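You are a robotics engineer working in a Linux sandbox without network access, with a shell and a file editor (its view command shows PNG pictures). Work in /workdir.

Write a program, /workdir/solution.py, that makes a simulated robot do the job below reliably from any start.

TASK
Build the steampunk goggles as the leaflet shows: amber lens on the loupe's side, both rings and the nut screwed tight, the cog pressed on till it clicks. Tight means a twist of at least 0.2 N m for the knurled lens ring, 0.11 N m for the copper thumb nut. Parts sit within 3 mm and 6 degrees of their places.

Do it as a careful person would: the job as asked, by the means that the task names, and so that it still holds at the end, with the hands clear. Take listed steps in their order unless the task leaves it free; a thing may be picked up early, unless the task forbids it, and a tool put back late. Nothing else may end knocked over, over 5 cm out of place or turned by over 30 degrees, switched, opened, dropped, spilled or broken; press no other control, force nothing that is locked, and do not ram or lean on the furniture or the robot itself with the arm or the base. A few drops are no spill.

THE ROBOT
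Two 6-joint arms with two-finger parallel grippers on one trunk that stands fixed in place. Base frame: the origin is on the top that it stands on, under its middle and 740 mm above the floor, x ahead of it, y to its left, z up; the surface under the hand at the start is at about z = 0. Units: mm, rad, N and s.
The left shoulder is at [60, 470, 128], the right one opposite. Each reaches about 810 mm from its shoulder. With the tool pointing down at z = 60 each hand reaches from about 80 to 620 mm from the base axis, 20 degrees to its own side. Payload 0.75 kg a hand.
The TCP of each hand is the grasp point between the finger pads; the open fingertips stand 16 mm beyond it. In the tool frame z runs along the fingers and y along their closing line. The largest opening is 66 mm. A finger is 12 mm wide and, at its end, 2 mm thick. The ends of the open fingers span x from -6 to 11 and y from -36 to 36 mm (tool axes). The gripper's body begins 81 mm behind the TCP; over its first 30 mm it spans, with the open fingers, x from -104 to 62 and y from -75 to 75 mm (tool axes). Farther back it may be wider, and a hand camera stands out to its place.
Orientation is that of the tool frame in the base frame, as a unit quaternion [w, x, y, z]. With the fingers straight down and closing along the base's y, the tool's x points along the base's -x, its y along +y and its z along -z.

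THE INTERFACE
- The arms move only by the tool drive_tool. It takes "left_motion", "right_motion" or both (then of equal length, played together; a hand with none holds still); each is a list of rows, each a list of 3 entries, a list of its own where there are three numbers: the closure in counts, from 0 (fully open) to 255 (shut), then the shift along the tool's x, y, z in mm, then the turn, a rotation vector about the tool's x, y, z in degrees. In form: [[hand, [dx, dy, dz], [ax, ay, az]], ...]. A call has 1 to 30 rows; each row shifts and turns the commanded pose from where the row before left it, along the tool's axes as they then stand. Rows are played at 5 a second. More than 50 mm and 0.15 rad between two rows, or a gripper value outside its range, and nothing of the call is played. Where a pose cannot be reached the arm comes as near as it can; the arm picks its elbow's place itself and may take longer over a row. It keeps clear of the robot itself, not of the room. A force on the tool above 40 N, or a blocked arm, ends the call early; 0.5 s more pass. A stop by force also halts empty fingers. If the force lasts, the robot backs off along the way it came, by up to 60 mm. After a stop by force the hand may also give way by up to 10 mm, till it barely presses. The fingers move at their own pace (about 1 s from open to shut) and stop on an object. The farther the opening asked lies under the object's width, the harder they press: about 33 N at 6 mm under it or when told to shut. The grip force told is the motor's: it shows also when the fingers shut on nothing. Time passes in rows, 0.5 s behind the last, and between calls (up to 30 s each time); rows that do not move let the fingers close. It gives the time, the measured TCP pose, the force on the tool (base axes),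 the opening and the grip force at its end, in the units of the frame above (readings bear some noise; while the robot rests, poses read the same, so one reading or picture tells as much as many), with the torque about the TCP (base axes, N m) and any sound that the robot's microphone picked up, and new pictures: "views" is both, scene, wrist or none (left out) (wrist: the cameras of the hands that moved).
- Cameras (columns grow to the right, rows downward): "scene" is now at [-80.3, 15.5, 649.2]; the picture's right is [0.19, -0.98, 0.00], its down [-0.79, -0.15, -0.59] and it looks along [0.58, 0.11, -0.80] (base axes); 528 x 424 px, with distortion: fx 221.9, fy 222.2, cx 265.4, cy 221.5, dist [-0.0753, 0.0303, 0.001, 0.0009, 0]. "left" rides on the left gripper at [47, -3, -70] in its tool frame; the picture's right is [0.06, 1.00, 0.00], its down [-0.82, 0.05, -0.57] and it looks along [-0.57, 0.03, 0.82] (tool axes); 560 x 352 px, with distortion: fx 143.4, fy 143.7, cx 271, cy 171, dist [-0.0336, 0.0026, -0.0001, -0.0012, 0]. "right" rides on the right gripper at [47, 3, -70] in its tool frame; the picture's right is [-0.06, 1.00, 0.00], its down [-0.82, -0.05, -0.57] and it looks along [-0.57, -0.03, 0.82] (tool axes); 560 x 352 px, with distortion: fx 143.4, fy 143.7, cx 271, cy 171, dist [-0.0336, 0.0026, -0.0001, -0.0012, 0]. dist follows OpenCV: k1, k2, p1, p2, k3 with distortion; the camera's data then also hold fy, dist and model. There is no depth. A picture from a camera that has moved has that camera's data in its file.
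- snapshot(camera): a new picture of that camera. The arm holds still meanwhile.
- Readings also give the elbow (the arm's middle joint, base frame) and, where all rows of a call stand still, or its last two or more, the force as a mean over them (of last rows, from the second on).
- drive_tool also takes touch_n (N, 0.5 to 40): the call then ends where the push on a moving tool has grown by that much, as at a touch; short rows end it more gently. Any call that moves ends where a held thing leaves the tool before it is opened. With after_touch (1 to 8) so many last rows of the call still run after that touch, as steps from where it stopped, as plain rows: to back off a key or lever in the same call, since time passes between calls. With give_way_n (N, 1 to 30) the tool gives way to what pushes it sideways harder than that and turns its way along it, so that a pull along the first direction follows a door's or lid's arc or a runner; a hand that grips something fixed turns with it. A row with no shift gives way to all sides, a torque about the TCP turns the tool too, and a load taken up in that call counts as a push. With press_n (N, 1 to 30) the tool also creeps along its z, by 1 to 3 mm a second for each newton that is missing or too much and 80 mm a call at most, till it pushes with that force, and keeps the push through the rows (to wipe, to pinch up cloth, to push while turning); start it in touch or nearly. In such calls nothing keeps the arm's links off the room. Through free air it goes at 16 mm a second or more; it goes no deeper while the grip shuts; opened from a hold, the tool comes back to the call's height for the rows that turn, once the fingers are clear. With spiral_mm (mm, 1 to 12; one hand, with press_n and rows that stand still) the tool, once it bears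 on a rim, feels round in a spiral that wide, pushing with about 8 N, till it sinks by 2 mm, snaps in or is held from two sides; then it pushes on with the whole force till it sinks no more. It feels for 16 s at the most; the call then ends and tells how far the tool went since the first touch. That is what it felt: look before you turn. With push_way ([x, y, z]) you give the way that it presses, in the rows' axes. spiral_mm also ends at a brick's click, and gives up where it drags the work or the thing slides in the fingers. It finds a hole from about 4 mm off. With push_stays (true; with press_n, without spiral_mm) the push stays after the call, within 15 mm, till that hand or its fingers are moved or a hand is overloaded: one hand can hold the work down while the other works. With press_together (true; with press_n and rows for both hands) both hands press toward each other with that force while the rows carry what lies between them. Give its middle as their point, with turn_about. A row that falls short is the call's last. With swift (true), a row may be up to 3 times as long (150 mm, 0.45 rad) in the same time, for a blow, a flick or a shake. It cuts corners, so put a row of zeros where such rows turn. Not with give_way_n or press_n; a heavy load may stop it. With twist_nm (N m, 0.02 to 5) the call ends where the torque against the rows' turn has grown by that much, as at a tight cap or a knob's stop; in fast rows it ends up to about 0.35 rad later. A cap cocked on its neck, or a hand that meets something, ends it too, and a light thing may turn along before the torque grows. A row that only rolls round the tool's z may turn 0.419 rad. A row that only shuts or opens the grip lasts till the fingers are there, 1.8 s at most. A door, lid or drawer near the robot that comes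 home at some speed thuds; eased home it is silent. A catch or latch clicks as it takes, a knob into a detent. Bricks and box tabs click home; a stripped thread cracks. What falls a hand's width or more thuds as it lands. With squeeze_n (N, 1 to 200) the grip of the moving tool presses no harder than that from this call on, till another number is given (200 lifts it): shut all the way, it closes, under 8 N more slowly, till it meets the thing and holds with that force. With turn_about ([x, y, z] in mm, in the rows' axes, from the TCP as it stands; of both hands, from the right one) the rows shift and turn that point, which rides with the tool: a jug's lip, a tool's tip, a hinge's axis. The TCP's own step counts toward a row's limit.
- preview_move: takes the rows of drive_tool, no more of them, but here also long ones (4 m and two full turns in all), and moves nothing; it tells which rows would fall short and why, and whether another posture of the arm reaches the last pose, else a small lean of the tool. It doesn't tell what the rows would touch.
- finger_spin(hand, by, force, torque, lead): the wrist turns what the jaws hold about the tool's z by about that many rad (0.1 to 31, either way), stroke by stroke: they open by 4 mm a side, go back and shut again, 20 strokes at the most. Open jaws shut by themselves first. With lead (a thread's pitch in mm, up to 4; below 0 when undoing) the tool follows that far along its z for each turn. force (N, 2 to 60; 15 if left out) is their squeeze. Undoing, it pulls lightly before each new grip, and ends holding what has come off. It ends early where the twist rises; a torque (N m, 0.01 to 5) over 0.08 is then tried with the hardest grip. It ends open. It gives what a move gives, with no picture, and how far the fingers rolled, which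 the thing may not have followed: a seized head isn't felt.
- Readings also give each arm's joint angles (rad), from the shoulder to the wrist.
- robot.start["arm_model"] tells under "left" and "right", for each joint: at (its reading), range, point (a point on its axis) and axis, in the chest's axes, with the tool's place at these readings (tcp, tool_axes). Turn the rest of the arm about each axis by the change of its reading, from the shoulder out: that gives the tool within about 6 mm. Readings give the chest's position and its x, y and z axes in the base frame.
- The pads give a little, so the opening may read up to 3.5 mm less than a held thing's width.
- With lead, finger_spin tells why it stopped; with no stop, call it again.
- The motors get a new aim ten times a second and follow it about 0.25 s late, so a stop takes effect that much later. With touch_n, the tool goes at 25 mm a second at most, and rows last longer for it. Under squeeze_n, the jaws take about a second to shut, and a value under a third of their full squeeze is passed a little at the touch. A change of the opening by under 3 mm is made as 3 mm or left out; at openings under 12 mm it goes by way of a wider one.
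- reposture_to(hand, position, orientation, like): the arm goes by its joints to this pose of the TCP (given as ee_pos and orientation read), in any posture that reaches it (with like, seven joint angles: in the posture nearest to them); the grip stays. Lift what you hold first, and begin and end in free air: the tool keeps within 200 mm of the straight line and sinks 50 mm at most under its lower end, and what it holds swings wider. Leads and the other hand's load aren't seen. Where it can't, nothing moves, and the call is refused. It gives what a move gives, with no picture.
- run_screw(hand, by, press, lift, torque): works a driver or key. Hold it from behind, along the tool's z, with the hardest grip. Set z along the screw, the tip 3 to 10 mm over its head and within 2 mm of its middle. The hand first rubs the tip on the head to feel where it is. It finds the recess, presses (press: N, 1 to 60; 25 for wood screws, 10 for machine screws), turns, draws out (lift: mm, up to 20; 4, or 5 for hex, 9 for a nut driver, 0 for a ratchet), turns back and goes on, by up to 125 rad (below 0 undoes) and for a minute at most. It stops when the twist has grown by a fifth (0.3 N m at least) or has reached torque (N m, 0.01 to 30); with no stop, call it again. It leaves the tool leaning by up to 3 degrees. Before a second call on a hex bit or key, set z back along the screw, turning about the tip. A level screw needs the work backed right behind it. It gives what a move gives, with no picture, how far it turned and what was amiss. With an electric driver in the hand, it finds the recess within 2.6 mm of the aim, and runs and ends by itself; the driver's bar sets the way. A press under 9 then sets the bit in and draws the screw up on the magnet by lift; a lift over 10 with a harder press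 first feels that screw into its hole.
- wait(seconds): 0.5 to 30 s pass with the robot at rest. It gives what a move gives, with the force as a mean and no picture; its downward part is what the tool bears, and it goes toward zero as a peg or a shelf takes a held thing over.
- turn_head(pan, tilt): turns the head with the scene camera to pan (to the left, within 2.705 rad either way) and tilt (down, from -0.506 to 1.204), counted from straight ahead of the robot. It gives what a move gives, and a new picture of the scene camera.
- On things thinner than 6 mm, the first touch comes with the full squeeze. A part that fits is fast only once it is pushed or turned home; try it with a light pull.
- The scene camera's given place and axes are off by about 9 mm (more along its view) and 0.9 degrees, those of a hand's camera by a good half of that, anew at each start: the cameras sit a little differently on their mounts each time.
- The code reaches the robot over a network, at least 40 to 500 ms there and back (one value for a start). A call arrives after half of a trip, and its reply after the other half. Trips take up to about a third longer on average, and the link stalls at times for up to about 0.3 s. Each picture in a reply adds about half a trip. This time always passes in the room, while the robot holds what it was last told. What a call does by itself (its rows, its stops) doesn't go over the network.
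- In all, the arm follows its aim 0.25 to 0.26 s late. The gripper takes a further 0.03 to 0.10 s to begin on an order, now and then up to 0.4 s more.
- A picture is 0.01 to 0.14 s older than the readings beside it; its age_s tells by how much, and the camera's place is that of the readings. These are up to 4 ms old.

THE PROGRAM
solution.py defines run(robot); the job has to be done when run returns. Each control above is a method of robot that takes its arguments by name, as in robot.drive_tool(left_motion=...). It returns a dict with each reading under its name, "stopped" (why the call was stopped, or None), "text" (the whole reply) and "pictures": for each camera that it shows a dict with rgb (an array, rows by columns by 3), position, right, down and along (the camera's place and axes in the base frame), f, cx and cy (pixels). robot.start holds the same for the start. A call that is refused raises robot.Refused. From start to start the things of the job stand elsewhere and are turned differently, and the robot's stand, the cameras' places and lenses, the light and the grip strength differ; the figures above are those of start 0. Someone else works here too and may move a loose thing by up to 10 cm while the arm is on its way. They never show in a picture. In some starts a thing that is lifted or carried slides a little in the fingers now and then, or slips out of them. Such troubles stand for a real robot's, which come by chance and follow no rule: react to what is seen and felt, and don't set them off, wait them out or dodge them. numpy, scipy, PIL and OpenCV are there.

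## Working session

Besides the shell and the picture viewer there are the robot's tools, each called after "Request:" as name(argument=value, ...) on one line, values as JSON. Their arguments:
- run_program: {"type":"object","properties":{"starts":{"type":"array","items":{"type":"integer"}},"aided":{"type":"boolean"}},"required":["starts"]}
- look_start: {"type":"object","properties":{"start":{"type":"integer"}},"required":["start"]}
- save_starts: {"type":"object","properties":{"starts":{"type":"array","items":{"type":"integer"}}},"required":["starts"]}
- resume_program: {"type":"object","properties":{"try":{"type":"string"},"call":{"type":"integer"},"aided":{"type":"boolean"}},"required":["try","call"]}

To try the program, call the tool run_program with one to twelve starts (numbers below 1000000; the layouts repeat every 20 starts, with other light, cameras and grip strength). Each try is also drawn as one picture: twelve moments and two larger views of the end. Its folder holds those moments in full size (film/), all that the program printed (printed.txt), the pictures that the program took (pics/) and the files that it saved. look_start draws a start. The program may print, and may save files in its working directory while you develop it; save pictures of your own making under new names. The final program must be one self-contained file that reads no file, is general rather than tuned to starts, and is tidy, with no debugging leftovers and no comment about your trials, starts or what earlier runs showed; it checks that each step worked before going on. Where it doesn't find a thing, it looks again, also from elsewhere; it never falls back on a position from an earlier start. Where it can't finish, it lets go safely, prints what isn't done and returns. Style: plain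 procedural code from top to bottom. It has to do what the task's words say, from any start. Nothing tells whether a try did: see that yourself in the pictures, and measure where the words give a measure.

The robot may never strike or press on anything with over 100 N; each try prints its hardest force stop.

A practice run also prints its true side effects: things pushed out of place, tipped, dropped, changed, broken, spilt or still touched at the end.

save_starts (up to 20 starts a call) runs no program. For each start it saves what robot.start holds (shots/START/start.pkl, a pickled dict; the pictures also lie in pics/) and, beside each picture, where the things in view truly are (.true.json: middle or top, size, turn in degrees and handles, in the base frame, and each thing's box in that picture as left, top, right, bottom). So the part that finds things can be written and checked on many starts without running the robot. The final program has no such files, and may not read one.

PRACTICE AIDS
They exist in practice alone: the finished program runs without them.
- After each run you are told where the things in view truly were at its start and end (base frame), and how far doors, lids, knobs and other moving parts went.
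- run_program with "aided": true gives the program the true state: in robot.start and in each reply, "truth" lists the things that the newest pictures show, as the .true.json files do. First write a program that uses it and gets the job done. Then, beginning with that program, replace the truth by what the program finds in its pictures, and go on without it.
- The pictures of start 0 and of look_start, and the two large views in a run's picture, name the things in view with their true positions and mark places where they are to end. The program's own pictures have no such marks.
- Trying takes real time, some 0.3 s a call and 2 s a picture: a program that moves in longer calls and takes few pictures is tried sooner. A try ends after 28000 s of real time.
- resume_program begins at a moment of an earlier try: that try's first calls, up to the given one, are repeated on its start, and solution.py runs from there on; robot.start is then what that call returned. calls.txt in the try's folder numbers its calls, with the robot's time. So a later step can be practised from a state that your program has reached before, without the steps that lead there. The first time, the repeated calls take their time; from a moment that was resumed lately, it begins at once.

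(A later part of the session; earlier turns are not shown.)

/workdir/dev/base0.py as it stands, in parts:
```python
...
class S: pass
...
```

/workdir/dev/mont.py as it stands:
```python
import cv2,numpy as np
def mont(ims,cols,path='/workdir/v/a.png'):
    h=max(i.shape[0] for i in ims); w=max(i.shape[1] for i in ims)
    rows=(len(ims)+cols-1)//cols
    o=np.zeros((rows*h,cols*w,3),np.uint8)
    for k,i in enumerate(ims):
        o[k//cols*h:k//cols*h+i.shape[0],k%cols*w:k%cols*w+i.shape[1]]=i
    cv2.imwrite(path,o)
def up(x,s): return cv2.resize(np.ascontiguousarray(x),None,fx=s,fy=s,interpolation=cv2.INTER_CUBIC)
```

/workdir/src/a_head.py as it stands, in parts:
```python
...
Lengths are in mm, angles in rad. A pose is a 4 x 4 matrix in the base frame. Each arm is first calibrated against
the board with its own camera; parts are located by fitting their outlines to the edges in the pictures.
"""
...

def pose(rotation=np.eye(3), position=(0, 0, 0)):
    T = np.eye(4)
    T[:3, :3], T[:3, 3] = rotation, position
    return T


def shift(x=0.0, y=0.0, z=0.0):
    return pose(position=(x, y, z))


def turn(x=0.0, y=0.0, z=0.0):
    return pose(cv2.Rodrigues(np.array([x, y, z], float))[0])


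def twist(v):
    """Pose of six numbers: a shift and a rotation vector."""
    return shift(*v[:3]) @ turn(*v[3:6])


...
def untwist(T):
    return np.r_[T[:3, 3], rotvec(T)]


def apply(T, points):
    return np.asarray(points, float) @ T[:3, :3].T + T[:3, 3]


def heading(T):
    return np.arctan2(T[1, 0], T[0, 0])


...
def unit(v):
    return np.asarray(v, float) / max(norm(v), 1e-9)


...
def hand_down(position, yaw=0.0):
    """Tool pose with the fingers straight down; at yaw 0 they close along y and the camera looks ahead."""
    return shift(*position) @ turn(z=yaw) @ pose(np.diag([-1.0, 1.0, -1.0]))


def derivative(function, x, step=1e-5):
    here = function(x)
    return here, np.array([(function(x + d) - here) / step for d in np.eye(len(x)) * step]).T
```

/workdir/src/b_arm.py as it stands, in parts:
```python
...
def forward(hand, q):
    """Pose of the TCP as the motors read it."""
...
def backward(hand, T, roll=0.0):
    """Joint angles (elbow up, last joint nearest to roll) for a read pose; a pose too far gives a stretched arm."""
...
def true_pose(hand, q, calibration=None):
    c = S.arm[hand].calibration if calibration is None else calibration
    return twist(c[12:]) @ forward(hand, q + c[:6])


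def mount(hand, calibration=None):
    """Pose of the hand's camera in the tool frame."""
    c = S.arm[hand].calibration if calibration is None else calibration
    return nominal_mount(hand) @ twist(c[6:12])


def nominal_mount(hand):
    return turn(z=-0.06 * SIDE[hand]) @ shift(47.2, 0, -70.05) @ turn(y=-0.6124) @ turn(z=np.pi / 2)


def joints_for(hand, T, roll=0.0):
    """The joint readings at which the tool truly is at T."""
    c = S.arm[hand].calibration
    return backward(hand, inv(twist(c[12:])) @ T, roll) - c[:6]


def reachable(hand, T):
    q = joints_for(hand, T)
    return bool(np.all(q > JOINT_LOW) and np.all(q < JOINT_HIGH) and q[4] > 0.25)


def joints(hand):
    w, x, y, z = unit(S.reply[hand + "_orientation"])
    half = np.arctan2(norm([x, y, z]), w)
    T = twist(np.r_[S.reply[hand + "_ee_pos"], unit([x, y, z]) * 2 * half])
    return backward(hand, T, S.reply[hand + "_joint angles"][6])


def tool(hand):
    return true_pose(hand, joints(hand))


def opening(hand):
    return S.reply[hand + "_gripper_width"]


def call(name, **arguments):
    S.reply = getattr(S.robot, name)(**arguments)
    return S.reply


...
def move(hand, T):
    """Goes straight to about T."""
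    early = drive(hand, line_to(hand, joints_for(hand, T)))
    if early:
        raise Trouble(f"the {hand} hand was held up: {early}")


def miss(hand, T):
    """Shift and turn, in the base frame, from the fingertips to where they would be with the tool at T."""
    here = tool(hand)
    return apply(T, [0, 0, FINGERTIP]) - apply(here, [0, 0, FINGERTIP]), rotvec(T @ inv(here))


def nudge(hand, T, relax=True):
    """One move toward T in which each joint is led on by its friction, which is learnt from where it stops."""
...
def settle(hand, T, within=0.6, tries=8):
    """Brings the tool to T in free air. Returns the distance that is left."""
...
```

```bash
cd /workdir; cat > src/c_edges.py <<'EOF'
# ---------------------------------------------------------------- pictures and edges
# An edge sample is a row of nine numbers: a point, its tangent (the inside lies to the left), and the weights of
# red, green and blue by which the outside is brighter (zeros: any step in colour counts).

def project(view, points):
    """Pixels of points given in the camera's frame."""
    depth = np.maximum(points[..., 2], 1e-3)
    x, y = points[..., 0] / depth, points[..., 1] / depth
    k1, k2, p1, p2, k3 = view.distortion
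    r = np.minimum(x * x + y * y, 9.0)
    radial = 1 + r * (k1 + r * (k2 + r * k3))
    return np.stack([view.fx * (x * radial + 2 * p1 * x * y + p2 * (r + 2 * x * x)) + view.cx,
                     view.fy * (y * radial + p1 * (r + 2 * y * y) + 2 * p2 * x * y) + view.cy], axis=-1)


def sample(image, pixels, method=cv2.INTER_LINEAR):
    grid = np.clip(pixels, -50, 2000).astype(np.float32)
    found = cv2.remap(image, grid.reshape(len(grid), -1, 2), None, method)
    return found.reshape(pixels.shape[:-1] + image.shape[2:])


def slopes(rgb, blur):
    smooth = cv2.GaussianBlur(rgb, (0, 0), blur)
    return cv2.Scharr(smooth, -1, 1, 0) / 32, cv2.Scharr(smooth, -1, 0, 1) / 32


def make_view(picture, hand=None):
    u, _, vt = np.linalg.svd(np.column_stack([picture["right"], picture["down"], picture["along"]]))
    rgb = picture["rgb"].astype(np.float32)
    view = SimpleNamespace(rgb=rgb, fine=slopes(rgb, 0.6), coarse=slopes(rgb, 2.5), hand=hand,
                           fx=picture["f"], fy=picture.get("fy", picture["f"]), cx=picture["cx"], cy=picture["cy"],
                           distortion=picture.get("dist", np.zeros(5)), pose=pose(u @ vt, picture["position"]),
                           clear=np.pad(np.ones(np.array(rgb.shape[:2]) - 6, np.uint8), 3))
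    if hand:
        view.q = backward(hand, view.pose @ inv(nominal_mount(hand)))
        view.opening = opening(hand)
        update_view(view)
    return view


def update_view(view):
    """Gives a hand's picture its calibrated pose and masks the fingers."""
    view.tool = true_pose(view.hand, view.q)
    view.pose = view.tool @ mount(view.hand)
    view.open = np.pad(np.ones(np.array(view.rgb.shape[:2]) - 6, np.uint8), 3)
    view.clear = view.open.copy()
    for side in (1, -1):
        rim = (FINGER_RIM + [0, view.opening / 2, 0]) * [1, side, 1]
        pixels = project(view, apply(inv(mount(view.hand)), rim))
        edge = view.cx + 400 * side
        cover(view, np.vstack([[[edge, pixels[0, 1] - 10]], pixels, [[pixels[-1, 0], 400], [edge, 400]]]))
    view.clear[325:] = 0


def cover(view, polygon, margin=2):
    corners = [np.round(polygon).astype(np.int32)]
    cv2.fillPoly(view.clear, corners, 0)
    cv2.polylines(view.clear, corners, True, 0, 2 * margin + 1)


def snapshot(hand):
    reply = S.robot.snapshot(camera=hand)
    return make_view(reply["pictures"][hand], hand)


def straight(a, b, spacing=2.0, brighter=(0, 0, 0)):
    a, b = np.array(a, float), np.array(b, float)
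    count = max(2, int(norm(b - a) / spacing))
    points = a + ((np.arange(count) + 0.5) / count)[:, None] * (b - a)
    return np.column_stack([points, np.tile(np.r_[unit(b - a), brighter], (count, 1))])


def circle(radius, z, x=0.0, y=0.0, brighter=(0, 0, 0)):
    count = int(12 + 1.8 * radius)
    a = np.arange(count) * 2 * np.pi / count
    return np.column_stack([x + radius * np.cos(a), y + radius * np.sin(a), np.full(count, z),
                            -np.sin(a), np.cos(a), np.zeros(count), np.tile(brighter, (count, 1))])


def rectangle(half_x, half_y, z, spacing, brighter=(0, 0, 0)):
    corners = [(half_x, half_y, z), (-half_x, half_y, z), (-half_x, -half_y, z), (half_x, -half_y, z)]
    return np.vstack([straight(corners[k], corners[(k + 1) % 4], spacing, brighter) for k in range(4)])


def outline(shape, eye):
    """The edge samples of a shape that can be seen from an eye given in the shape's frame."""
    edges = [shape.edges]
    for x, y, radius, _, low, high in shape.tubes:
        toward = eye[:2] - [x, y]
        if high - low > 5 and norm(toward) > radius:
            for side in (1, -1):
                a = np.arctan2(toward[1], toward[0]) + side * np.arccos(radius / norm(toward))
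                foot = [x + radius * np.cos(a), y + radius * np.sin(a)]
                edges.append(straight(foot + [low], foot + [high], 1.5)[::side] * [1, 1, 1, side, side, side, 1, 1, 1])
    edges = np.vstack(edges)
    return edges[~hidden(shape.tubes, edges[:, :3], eye)]


def hidden(tubes, points, eye):
    """Which points lie behind one of the upright tubes (x, y, outer radius, inner radius, low, high)."""
    behind = np.zeros(len(points), bool)
    ray = eye - points
    rise = np.where(abs(ray[:, 2]) < 1e-6, 1e-6, ray[:, 2])
    for x, y, outer, inner, low, high in tubes:
        ends = np.sort([(low + 0.2 - points[:, 2]) / rise, (high - 0.2 - points[:, 2]) / rise], axis=0).clip(0, 1)
        start = points[:, :2] - [x, y]
        closest = np.clip(-(start * ray[:, :2]).sum(1) / (ray[:, :2] ** 2).sum(1), ends[0], ends[1])
        near, first, last = (norm(start + t[:, None] * ray[:, :2], axis=1) for t in (closest, ends[0], ends[1]))
        behind |= (ends[1] > ends[0]) & (near < outer - 0.25) & (np.maximum(first, last) > inner + 0.25)
    return behind


def in_picture(view, T, edges):
    """Pixels, outward normals and visibility of edge samples under one or many poses in the camera's frame."""
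    turned = np.swapaxes(T[..., :3, :3], -1, -2)
    points = edges[:, :3] @ turned + T[..., None, :3, 3]
    pixels = project(view, points)
    tangent = project(view, points + 0.05 * edges[:, 3:6] @ turned) - pixels
    tangent /= norm(tangent, axis=-1, keepdims=True) + 1e-12
    seen = (sample(view.clear, pixels, cv2.INTER_NEAREST) > 0) & (norm(points[..., :2], axis=-1) < 2.8 * points[..., 2])
    return pixels, tangent[..., ::-1] * [-1, 1], seen


def contrast(gradient, pixels, normals, brighter):
    """Steepness of the step in colour across the edges."""
    step = sample(gradient[0], pixels) * normals[..., :1] + sample(gradient[1], pixels) * normals[..., 1:]
    return np.where(brighter.any(axis=-1), (step * brighter).sum(-1).clip(0), norm(step, axis=-1))


def evidence(view, poses, edges, coarse, strong):
    """How well the picture bears out the edges under each of many poses in the camera's frame."""
    pixels, normals, seen = in_picture(view, poses, edges)
    steep = contrast(view.coarse if coarse else view.fine, pixels, normals, edges[:, 6:])
    return (seen * steep / (steep + strong * (0.35 if coarse else 1))).sum(-1) / (seen.sum(-1) + 0.15 * len(edges))


def match(view, T, edges, reach, strong):
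    """Looks for the picture's edge along each sample's normal. Gives samples, pixels found, normals, weights."""
    pixels, normals, seen = in_picture(view, T, edges)
    edges, pixels, normals = edges[seen], pixels[seen], normals[seen]
    if not len(edges):
        return edges, pixels, normals, np.zeros(0)
    offsets = np.arange(-reach - 1, reach + 1.1, 0.5)
    track = pixels[:, None] + offsets[:, None] * normals[:, None]
    steep = contrast(view.fine, track, normals[:, None], edges[:, None, 6:])
    steep = gaussian_filter1d(steep, 2.5 if reach > 5 else 0.8, axis=1)
    peak = np.pad((steep[:, 1:-1] > steep[:, :-2]) & (steep[:, 1:-1] >= steep[:, 2:]), ((0, 0), (1, 1)))
    merit = peak * sample(view.clear, track, cv2.INTER_NEAREST) * steep * np.exp(-(offsets / reach) ** 2)
    best, rows = merit.argmax(axis=1).clip(1, len(offsets) - 2), np.arange(len(edges))
    a, b, c = steep[rows, best - 1], steep[rows, best], steep[rows, best + 1]
    offset = offsets[best] + 0.5 * np.clip(0.5 * (a - c) / np.minimum(a - 2 * b + c, -1e-6), -1, 1)
    return edges, pixels + offset[:, None] * normals, normals, (merit.max(axis=1) > 0) * b * b / (b * b + strong ** 2)


def fit(views, shape, relative, covariance, start, reaches):
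    """Refines x so that the shape, at the poses relative(x) in the views' camera frames, lies on their edges."""
    x, prior = np.array(start, float), inv(covariance)
    for reach in reaches:
        matches = [match(view, T, outline(shape, inv(T)[:3, 3]), reach, shape.strong)
                   for view, T in zip(views, relative(x))]
        weight = np.concatenate([m[3] for m in matches])

        def distances(v):
            return np.concatenate([((project(view, apply(T, m[0][:, :3])) - m[1]) * m[2]).sum(1)
                                   for view, T, m in zip(views, relative(v), matches)])
        scale = max(0.15 * reach, 0.4)
        off, J = derivative(distances, x)
        for _ in range(4):
            w = weight / (1 + (off / scale) ** 2) / (2 * scale) ** 2
            information = J.T @ (w[:, None] * J)
            step = -np.linalg.solve(information + prior, J.T @ (w * off) + prior @ x)
            x, off = x + step, off + J @ step
    support = (weight / (1 + (off / 0.7) ** 4)).sum()
    return SimpleNamespace(x=x, information=information, support=support, quality=support / max(len(weight), 20),
                           surprise=x @ prior @ x)


def locate(views, shape, relative, covariance, guesses=200, refined=3):
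    """Like fit, but from the best of many guesses that are drawn with the covariance."""
    draws = S.random.multivariate_normal(np.zeros(len(covariance)), covariance, guesses)
    draws[0] = 0
    poses = np.array([relative(x) for x in draws])
    score, scatter = 0, 0
    for k, view in enumerate(views):
        edges = outline(shape, inv(poses[0, k])[:3, 3])
        pixels, _, seen = in_picture(view, poses[:20, k], edges)
        scatter = max(scatter, np.median(norm(pixels[1:] - pixels[0], axis=-1)[:, seen[0]]) if seen[0].any() else 0)
        score = score + evidence(view, poses[:, k], edges, scatter > shape.blurred_from, shape.strong)
    reaches = [r for r in (16, 10, 6, 4) if r < min(scatter, shape.widest_reach)] + [3, 2, 1.5, 1.5]
    starts = draws[np.argsort(-score)[:refined]]
    return max((fit(views, shape, relative, covariance, x, reaches) for x in starts),
               key=lambda found: found.quality - 0.002 * found.surprise)


def make_shape(edges, tubes=(), strong=15.0, blurred_from=6.0, widest_reach=5.0):
    return SimpleNamespace(edges=np.vstack(edges), tubes=list(tubes), strong=strong, blurred_from=blurred_from,
                           widest_reach=widest_reach)


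EOF
cat > src/d_calib.py <<'EOF'
# ---------------------------------------------------------------- calibration against the board

BOARD_HALF, BOARD_TOP = np.array([100.0, 310.0]), 9.0
MAT_HALF, MAT_TOP = np.array([55.0, 130.0]), 10.0
BOARD = make_shape([rectangle(*BOARD_HALF, BOARD_TOP, 6, (-0.4, -1.6, -1.2)),
                    rectangle(*MAT_HALF, MAT_TOP, 3, (0.5, 0.4, 0.1))], strong=8, blurred_from=3, widest_reach=20)
# A finger's outline as its camera sees it, with y from the finger's inner face: from the back, over the tip, inward.
FINGER_RIM = np.array([[22, 26, -45], [15.3, 12.8, -15], [9, 0.1, 15], [-2.3, 0.2, 13], [-22.8, 5.9, -42], [-40, 8, -70]])


def finger_shape(width):
    edges = []
    for side in (1, -1):
        back, tip, pad, root = (FINGER_RIM[1:5] + [0, width / 2, 0]) * [1, side, 1]
        for a, b in ((back, tip), (pad, root)):
            edges.append(straight(*(a, b)[::side], 1.5, (0.4, 0.4, 0.2)))
    return make_shape(edges, strong=12, blurred_from=3, widest_reach=20)


def find_board(view):
    """Pose of the board from the scene camera, whose picture is thereby given a pose that agrees with it."""
    guesses = np.array([shift(x, y) @ turn(z=yaw) for x in range(110, 400, 10) for y in range(-180, 181, 10)
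                        for yaw in np.radians(np.arange(-16, 17, 4))])
    score = np.concatenate([evidence(view, inv(view.pose) @ batch, BOARD.edges[::3], True, BOARD.strong)
                            for batch in np.array_split(guesses, 10)])
    spread = np.diag(np.array([15, 15, 20, 0.03, 0.03, 0.05]) ** 2)
    best = None
    for guess in guesses[np.argsort(-score)[:4]]:
        found = fit([view], BOARD, lambda x: [inv(view.pose) @ guess @ twist(x)], spread, np.zeros(6), (8, 6, 4, 3, 2, 2))
        if best is None or found.quality > best[0]:
            best = found.quality, guess @ twist(found.x)
    if best[0] < 0.35:
        return None
    eye, seen = view.pose[:3, 3], best[1]
    board = shift(*(eye + (seen[:3, 3] - eye) * eye[2] / (eye[2] - seen[2, 3]))) @ turn(z=heading(seen))
    view.pose = board @ inv(seen) @ view.pose
    return board


def predicted(hand, sighting, calibration):
    """The camera's pose under a calibration: in the base frame for a sighting of the board, else in the tool's."""
    if sighting.q is None:
        return mount(hand, calibration)
    return true_pose(hand, sighting.q, calibration) @ mount(hand, calibration)


def recalibrate(hand):
    arm = S.arm[hand]

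    def misfit(z):
        return np.concatenate([s.scale @ untwist(inv(s.pose) @ predicted(hand, s, z * CALIBRATION_SPREAD))
                               for s in arm.sightings])
    z = arm.calibration / CALIBRATION_SPREAD
    off, J = derivative(misfit, z, 1e-4)
    for tolerance in (30, 10, 3, 3):
        w = np.repeat(1 / (1 + (off.reshape(-1, 6) ** 2).mean(1) / tolerance ** 2), 6)
        information = J.T @ (w[:, None] * J) + np.eye(len(z))
        z = z - np.linalg.solve(information, J.T @ (w * off) + z)
        off = misfit(z)
    arm.calibration = z * CALIBRATION_SPREAD
    arm.doubt = inv(information) * np.outer(CALIBRATION_SPREAD, CALIBRATION_SPREAD)
    arm.agreeing = sum(s.q is not None and e < 2.5 for s, e in zip(arm.sightings, np.sqrt((off.reshape(-1, 6) ** 2).mean(1))))


def sight(view, fingers=False):
    """Measures where a hand's camera is, on the board or on the fingers, and improves the arm's calibration."""
    hand, arm = view.hand, S.arm[view.hand]
    sighting = SimpleNamespace(q=None if fingers else view.q)
    expected = predicted(hand, sighting, arm.calibration)
    _, J = derivative(lambda c: untwist(inv(expected) @ predicted(hand, sighting, c)), arm.calibration)
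    floor = np.diag(np.array([0.3, 0.3, 0.3, 0.0015, 0.0015, 0.0015]) ** 2)
    if fingers:
        view.clear = view.open
    shape, place = (finger_shape(view.opening), np.eye(4)) if fingers else (BOARD, S.board)
    found = locate([view], shape, lambda x: [inv(expected @ twist(x)) @ place], 2 * J @ arm.doubt @ J.T + 9 * floor)
    good = found.quality > 0.5 and found.support > 50
    if good:
        sighting.pose = expected @ twist(found.x)
        noise = inv(found.information + 1e-6 * np.eye(6)) + floor
        sighting.scale = np.linalg.cholesky(inv(noise)).T
        arm.sightings.append(sighting)
        recalibrate(hand)
    update_view(view)
    return good


def new_arm(hand):
    return SimpleNamespace(aim=joints(hand), closure=0, calibration=np.zeros(18), doubt=np.diag(CALIBRATION_SPREAD ** 2),
                           sightings=[], agreeing=0, holding=None,
                           lead=np.array([[-.005, -.013, -.008, -.005, -.005, -.007], [.005, .006, .010, .005, .005, .007]]))


EOF
cat > dev/load.py <<'EOF'
import sys,glob,pickle,time,json
sys.path.insert(0,'/workdir/dev')
for _f in sorted(glob.glob('/workdir/src/[a-y]_*.py')): exec(compile(open(_f).read(),_f,'exec'))
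from mont import *
np.set_printoptions(precision=2,suppress=True,linewidth=170)
S.random=np.random.default_rng(0)
DEG=np.array([1,1,1,57.3,57.3,57.3])
def overlay(view,items,s=3,box=None,gamma=1):
    im=up((255*(view.rgb[:,:,::-1]/255)**gamma).astype(np.uint8),s)
    for k,(shape,T) in enumerate(items):
        px,_,seen=in_picture(view,T,outline(shape,inv(T)[:3,3]))
        for u in px[seen]: cv2.circle(im,tuple(int(round(x*16)) for x in ((u+.5)*s-.5)),12,[(255,255,0),(0,255,0),(255,0,255)][k%3],-1,cv2.LINE_AA,4)
    if box is not None:
        x0,y0,x1,y1=[int(v*s) for v in box]; o=np.zeros((y1-y0,x1-x0,3),np.uint8)
        a=im[max(y0,0):max(y1,0),max(x0,0):max(x1,0)]; o[max(-y0,0):max(-y0,0)+a.shape[0],max(-x0,0):max(-x0,0)+a.shape[1]]=a; im=o
    return im
EOF
cat > dev/t2.py <<'EOF'
exec(open('dev/load.py').read())
for s in (4,9,17):
    L=pickle.load(open(f'runs/005_start{s}/log.pkl','rb'))
    S.reply=L[0]['r']; S.arm={h:new_arm(h) for h in HANDS}
    t=time.time(); v=make_view(L[-1]['r']['pictures']['scene']); S.board=find_board(v); print(s,untwist(S.board)*DEG,[t['centre'] for t in L[0]['r']['truth'] if 'board' in t['name']],time.time()-t)
    for h in HANDS:
        es=[e for e in L[1:] if e['h']==h and e['r']['pictures']]
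        es=es[:1]+es[5:13]
        t=time.time(); out=''
        for k,e in enumerate(es):
            S.reply=e['r']; v=make_view(e['r']['pictures'][h],h)
            if k<3 and v.opening>20: out+='F' if sight(v,True) else 'f'
            out+='B' if sight(v) else 'b'
        print(h,out,S.arm[h].agreeing,np.degrees(S.arm[h].calibration[:6]).round(1),S.arm[h].calibration[6:12]*DEG,S.arm[h].calibration[12:]*DEG,round(time.time()-t,1))
v.rgb[v.clear==0]*=[1,.5,3]
mont([overlay(v,[(BOARD,inv(v.pose)@S.board)],2)],1)
EOF
python3 dev/t2.py
```

```text
4 [266.97 -77.28   0.     0.     0.     0.3 ] [[270.0, -75.0, 11.0]] 0.5346157550811768
left FBBFBBBBBBB 9 [-0.2  0.1  0.1  0.7 -0.   1.6] [-4.21 -2.1   9.37  0.08 -0.1  -0.03] [-2.34 -2.65  0.1   0.07 -0.37  0.39] 0.7
right FBBFBBBBBBB 8 [-0.3 -0.1 -0.   2.7 -0.5 -3.9] [ 1.8   0.81 10.26 -0.21 -0.31  0.02] [-0.12 -5.13  1.14  0.05 -0.04 -0.31] 0.7
9 [176.08 -26.72   0.     0.     0.     0.12] [[170.0, -25.0, 11.0]] 0.46883082389831543
left FBFBBBBBBBB 9 [-0.9  0.3 -0.2  3.   1.8  1.6] [-2.62  2.31  6.54 -0.11  0.19 -0.23] [12.    1.14 -0.06 -0.05 -0.53  0.03] 0.7
right FBFBBBBBBBB 9 [-0.7 -0.4  0.   2.2  1.5 -0.7] [  0.66   1.97 -10.68   0.05  -0.14   0.27] [10.96 -4.63 -0.47 -0.17 -0.07  0.09] 0.7
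17 [267.46 -35.98   0.     0.     0.    -0.28] [[270.0, -25.0, 11.0]] 0.45603513717651367
left FBBBBBBBBB 9 [ 0.2 -0.5  0.  -1.9  2.7  2.9] [ 0.43 -0.41  2.11 -0.35  0.24 -0.44] [  2.49 -11.19   1.29  -0.11   0.32  -0.54] 0.6
right FBBFBBBBBBB 9 [ 0.4  0.  -0.1 -3.   2.  -2.3] [-6.45 -0.66 -4.49 -0.23 -0.17  0.11] [-1.13 -9.08  0.78 -0.09  0.12  0.25] 0.7
```

```bash
cd /workdir; cat >> src/d_calib.py <<'EOF'
def park(hand):
    """Takes a hand up and to its own side, out of the way of the other and of the scene camera."""
    here = tool(hand)
    if here[2, 3] < 110:
        move(hand, shift(z=120 - here[2, 3]) @ here)
    move(hand, hand_down([270, 450 * SIDE[hand], 220]))


def scene_view(pan=0.0):
    return make_view(call("turn_head", pan=pan, tilt=1.1)["pictures"]["scene"])


def survey(hand):
    """Pictures of the hand's half of the table from varied postures; they also calibrate the arm."""
    side, views = SIDE[hand], []
    #        ahead, outward, height, yaw toward the middle, pitch forward, roll outward (degrees)
    stations = ((40, 110, 150, 0, 0, 0), (70, 130, 150, 0, 25, 0), (70, 300, 150, 25, 25, 0), (0, 300, 150, 0, -10, 0),
                (20, 270, 150, 80, 0, -10), (30, 130, 140, 80, 10, 12), (20, 60, 135, 0, -14, -10),
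                (40, 70, 130, -60, 0, -12), (40, 20, 120, 20, 8, -8))
    for ahead, outward, height, yaw, pitch, roll in stations:
        position = [max(S.board[0, 3], 190) + ahead, side * outward, height]
        tilt = turn(y=-np.radians(pitch)) @ turn(x=side * np.radians(roll))
        T = shift(*position) @ tilt @ hand_down([0, 0, 0], -side * np.radians(yaw))
        if not reachable(hand, T):
            continue
        move(hand, T)
        views.append(snapshot(hand))
        if len(views) <= 4:
            sight(views[-1], fingers=True)
        sight(views[-1])
    for view in views:
        if not any(s.q is view.q for s in S.arm[hand].sightings):
            sight(view)
    for view in views:
        update_view(view)
    return views


def begin(robot):
    S.robot, S.reply, S.random = robot, robot.start, np.random.default_rng(0)
    S.arm = {hand: new_arm(hand) for hand in HANDS}
    for hand in HANDS:
        park(hand)
    S.scene = scene_view()
    S.board = find_board(S.scene)
    S.views = []
    for hand in HANDS:
        S.views += survey(hand)
        park(hand)


EOF
cat > dev/dbg.py <<'EOF'
# ---- development helpers
import pickle, time
np.set_printoptions(precision=2, suppress=True, linewidth=170)
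DEG = np.array([1, 1, 1, 57.3, 57.3, 57.3])
LOG = []
_make_view = make_view
def make_view(picture, hand=None):
    v = _make_view(picture, hand)
    v.picture = picture; v.index = len(LOG)
    LOG.append(dict(picture=picture, hand=hand, reply={k: x for k, x in S.reply.items() if k != 'pictures'}, tag=getattr(S, 'tag', ''),
                    calibration=S.arm[hand].calibration.copy() if hand else None))
    return v
def dump(**more):
    state = {k: v for k, v in vars(S).items() if k not in ('robot', 'views', 'scene', 'reply', 'random')}
    pickle.dump(dict(log=LOG, state=state, truth=S.robot.start.get('truth'), **more), open('log.pkl', 'wb'))
def extra(r):
    return [l for l in r['text'].split('\n') if not l.startswith(('left_', 'right_', 'chest', 'head', 'clock', 'left joints', 'right joints', 'truth'))]
EOF
cat > dev/build.sh <<'EOF'
#!/bin/bash
# usage: build.sh [experiment file]
cd /workdir
if [ -n "$1" ]; then cat src/[a-y]_*.py dev/dbg.py $1 > solution.py; else cat src/[a-z]_*.py > solution.py; fi
python3 -m py_compile solution.py
EOF
chmod +x dev/build.sh
cat > dev/e1.py <<'EOF'
def run(robot):
    begin(robot)
    for h in HANDS: print(h,S.arm[h].agreeing,S.arm[h].calibration.round(3))
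    h='right'
    move(h,hand_down([280,0,90]))
    for yaw in range(-120,181,30):
        a=forward(h,S.arm[h].aim); b=hand_down([280,0,60],np.radians(yaw)); c=hand_down([60,0,60],np.radians(yaw))
        s1=untwist(inv(a)@b); s2=untwist(inv(b)@c)
        r=robot.preview_move(right_motion=[[0,s1[:3].tolist(),np.degrees(s1[3:]).tolist()],[0,s2[:3].tolist(),[0,0,0]]])
        print(yaw,extra(r))
    rng=np.random.default_rng(1)
    for k in range(8):
        T=hand_down([230+rng.uniform(-30,30),-40+rng.uniform(-30,30),100+rng.uniform(-10,20)],rng.uniform(-.5,.5))
        move(h,T); out=[norm(miss(h,T)[0])]
        for i in range(5):
            nudge(h,T); out.append(norm(miss(h,T)[0]))
        print(np.array(out),miss(h,T)[0],np.degrees(miss(h,T)[1]))
    print(S.arm[h].lead*1000)
    S.tag='top'
    for p,yaw in (((230,-15,68),0),((250,-15,68),0),((225,-5,85),1.2),((240,25,66),0),((230,-45,88),.6)):
        move(h,hand_down(np.add(p,[0,0,25]),yaw)); settle(h,hand_down(p,yaw),1.5); sight(snapshot(h))
    S.tag='side'
    def side(h,p,yaw,tilt):
        T=shift(*p)@turn(z=yaw)@turn(y=-np.radians(tilt))@hand_down([0,0,0])
        print(p,reachable(h,T),joints_for(h,T))
        move(h,shift(z=70)@T); settle(h,T,2); sight(snapshot(h)); move(h,shift(z=70)@T)
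    side(h,(205,-115,48),1.2,40)
    side(h,(255,-115,48),2.0,40)
    side(h,(335,-235,42),1.5,40)
    side(h,(128,-220,50),1.5,35)
    side(h,(165,-225,50),1.0,35)
    park(h); h='left'
    side(h,(200,130,48),-1.3,40)
    side(h,(300,295,50),-1.3,40)
    side(h,(154,245,55),-1.5,35)
    dump()
EOF
dev/build.sh dev/e1.py
```

```text
(no output)
```

Request:
run_program(starts=[2], aided=true)

```text
start 2: the program ran to its end; ended at 261 s after 181 calls; force stops 0; side effects: none; picture: runs/006_start2/film.png
truly, at the start (base frame, mm): goggle frame middle [220.0, 25.0, 38.0], turned -90.0 degrees; green goggle lens middle [371.0, -33.0, 5.0], turned -80.0 degrees; amber goggle lens middle [154.0, 209.0, 14.0], turned -122.0 degrees; black loupe spacer middle [283.0, -33.0, 22.0], turned -137.0 degrees; swing loupe middle [181.0, -205.0, 13.0], turned -88.0 degrees; knurled lens ring middle [308.0, 256.0, 16.0], turned 18.0 degrees; knurled lens ring middle [170.0, 290.0, 16.0], turned -90.0 degrees; copper thumb nut middle [338.0, -208.0, 7.0], turned 179.0 degrees; silver brow cog middle [128.0, -192.0, 16.0], turned 21.0 degrees; goggles leaflet middle [524.0, 38.0, 133.0], turned -88.0 degrees; goggles project board middle [220.0, 25.0, 11.0], turned -90.0 degrees
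truly, at the end (base frame, mm): goggle frame middle [220.0, 24.0, 38.0], turned -89.0 degrees; green goggle lens middle [371.0, -33.0, 5.0], turned -80.0 degrees; amber goggle lens middle [154.0, 209.0, 14.0], turned -122.0 degrees; black loupe spacer middle [283.0, -33.0, 22.0], turned -137.0 degrees; swing loupe middle [181.0, -205.0, 13.0], turned -88.0 degrees; knurled lens ring middle [308.0, 256.0, 16.0], turned 18.0 degrees; knurled lens ring middle [170.0, 290.0, 16.0], turned -90.0 degrees; copper thumb nut middle [338.0, -208.0, 7.0], turned 179.0 degrees; silver brow cog middle [128.0, -192.0, 16.0], turned 21.0 degrees; goggles project board middle [220.0, 25.0, 11.0], turned -90.0 degrees; ball of twine middle [545.0, -655.0, 35.0], turned 90.0 degrees; goggles leaflet middle [524.0, 38.0, 133.0], turned -88.0 degrees
ose from here)"]
-30 ["right hand would fall short: row 2 (row 2: the arm would meet the robot's body; short by 111.0 mm and 0.0 rad; no clear posture reaches the last pose from here)"]
0 ["right hand would fall short: row 2 (row 2: the arm would meet the robot's body; short by 110.0 mm and 0.0 rad; no clear posture reaches the last pose from here)"]
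30 ["right hand would fall short: row 2 (row 2: the arm would meet the robot's body; short by 111.0 mm and 0.0 rad; no clear posture reaches the last pose from here)"]
60 ["right hand would fall short: row 2 (row 2: the arm would meet the robot's body; short by 110.0 mm and 0.0 rad; no clear posture reaches the last pose from here)"]
90 ["right hand would fall short: row 2 (row 2: the arm would meet the robot's body; short by 109.0 mm and 0.0 rad; no clear posture reaches the last pose from here)"]
120 ["right hand would fall short: row 2 (row 2: the arm would meet the robot's body; short by 113.0 mm and 0.0 rad; no clear posture reaches the last pose from here)"]
150 ["right hand would fall short: row 2 (row 2: the arm would meet the robot's body; short by 108.0 mm and 0.0 rad; no clear posture reaches the last pose from here)"]
180 ["right hand would fall short: row 2 (row 2: the arm would meet the robot's body; short by 111.0 mm and 0.0 rad; no clear posture reaches the last pose from here)"]
[8.42 5.79 0.89 1.29 0.4  0.74] [-0.1  -0.7  -0.24] [-0.21  0.1   0.05]
[6.22 1.57 2.02 1.06 0.88 0.52] [0.01 0.44 0.29] [ 0.08  0.13 -0.05]
[4.91 0.69 1.17 0.98 0.61 0.59] [ 0.12 -0.2   0.55] [-0.09 -0.02  0.06]
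[5.36 1.44 1.61 1.05 0.76 1.47] [-0.28  1.08  0.95] [ 0.43  0.01 -0.04]
[7.04 1.76 1.36 0.75 0.23 0.46] [ 0.28  0.36 -0.  ] [ 0.14 -0.02 -0.05]
[1.81 2.31 1.57 2.32 2.67 2.19] [-0.15 -0.96 -1.96] [-0.18 -0.07  0.07]
[2.29 3.07 1.55 2.03 1.   1.77] [-1.36 -0.81 -0.8 ] [-0.26  0.07  0.02]
[6.1  1.48 1.64 0.9  1.59 0.98] [-0.16 -0.92  0.27] [-0.09  0.16  0.03]
[[ -7.49 -19.69  -4.9   -5.58  -6.97  -6.04]
 [ 10.06   5.98   4.27  11.5    5.89   3.33]]
(205, -115, 48) False [ 1.16 -0.01  2.45  1.31  0.03 -1.33]
(255, -115, 48) True [ 0.76  0.22  2.11  1.    0.83 -1.96]
(335, -235, 42) True [ 0.37  0.1   2.33  1.13  0.72 -2.01]
(128, -220, 50) True [ 1.14 -0.41  2.78  0.86  0.29 -1.13]
(165, -225, 50) False [ 1.27 -0.39  2.76 -0.69  0.23  0.92]
(200, 130, 48) False [ 1.14 -0.04  2.49  1.56  0.1  -1.57]
(300, 295, 50) True [ 0.25 -0.15  2.61  1.17  0.65 -1.9 ]
(154, 245, 55) True [ 0.96 -0.47  2.79  0.84  0.4  -1.15]
```

```bash
cd /workdir; cat runs/006_start2/printed.txt | cut -c1-250 | head -16
```

```text
left 9 [ 0.   -0.   -0.   -0.   -0.   -0.1  -2.28  0.74 -5.74 -0.   -0.   -0.    4.72  1.51  2.28 -0.    0.   -0.01]
right 9 [-0.    0.01 -0.01 -0.03 -0.01  0.02 -2.64  3.28 -1.41  0.01 -0.01 -0.   -1.35  2.07  0.24 -0.   -0.   -0.  ]
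-120 ['right hand would fall short: row 1, 2 (row 1: joint 6 at its end (1 is at the shoulder); short by 3.0 mm and 0.157 rad; no clear posture reaches the last pose from here)']
-90 ["right hand would fall short: row 2 (row 2: the arm would meet the robot's body; short by 109.0 mm and 0.0 rad; no clear posture reaches the last pose from here)"]
-60 ["right hand would fall short: row 2 (row 2: the arm would meet the robot's body; short by 110.0 mm and 0.0 rad; no clear posture reaches the last pose from here)"]
-30 ["right hand would fall short: row 2 (row 2: the arm would meet the robot's body; short by 111.0 mm and 0.0 rad; no clear posture reaches the last pose from here)"]
0 ["right hand would fall short: row 2 (row 2: the arm would meet the robot's body; short by 110.0 mm and 0.0 rad; no clear posture reaches the last pose from here)"]
30 ["right hand would fall short: row 2 (row 2: the arm would meet the robot's body; short by 111.0 mm and 0.0 rad; no clear posture reaches the last pose from here)"]
60 ["right hand would fall short: row 2 (row 2: the arm would meet the robot's body; short by 110.0 mm and 0.0 rad; no clear posture reaches the last pose from here)"]
90 ["right hand would fall short: row 2 (row 2: the arm would meet the robot's body; short by 109.0 mm and 0.0 rad; no clear posture reaches the last pose from here)"]
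120 ["right hand would fall short: row 2 (row 2: the arm would meet the robot's body; short by 113.0 mm and 0.0 rad; no clear posture reaches the last pose from here)"]
150 ["right hand would fall short: row 2 (row 2: the arm would meet the robot's body; short by 108.0 mm and 0.0 rad; no clear posture reaches the last pose from here)"]
180 ["right hand would fall short: row 2 (row 2: the arm would meet the robot's body; short by 111.0 mm and 0.0 rad; no clear posture reaches the last pose from here)"]
[8.42 5.79 0.89 1.29 0.4  0.74] [-0.1  -0.7  -0.24] [-0.21  0.1   0.05]
[6.22 1.57 2.02 1.06 0.88 0.52] [0.01 0.44 0.29] [ 0.08  0.13 -0.05]
[4.91 0.69 1.17 0.98 0.61 0.59] [ 0.12 -0.2   0.55] [-0.09 -0.02  0.06]
```

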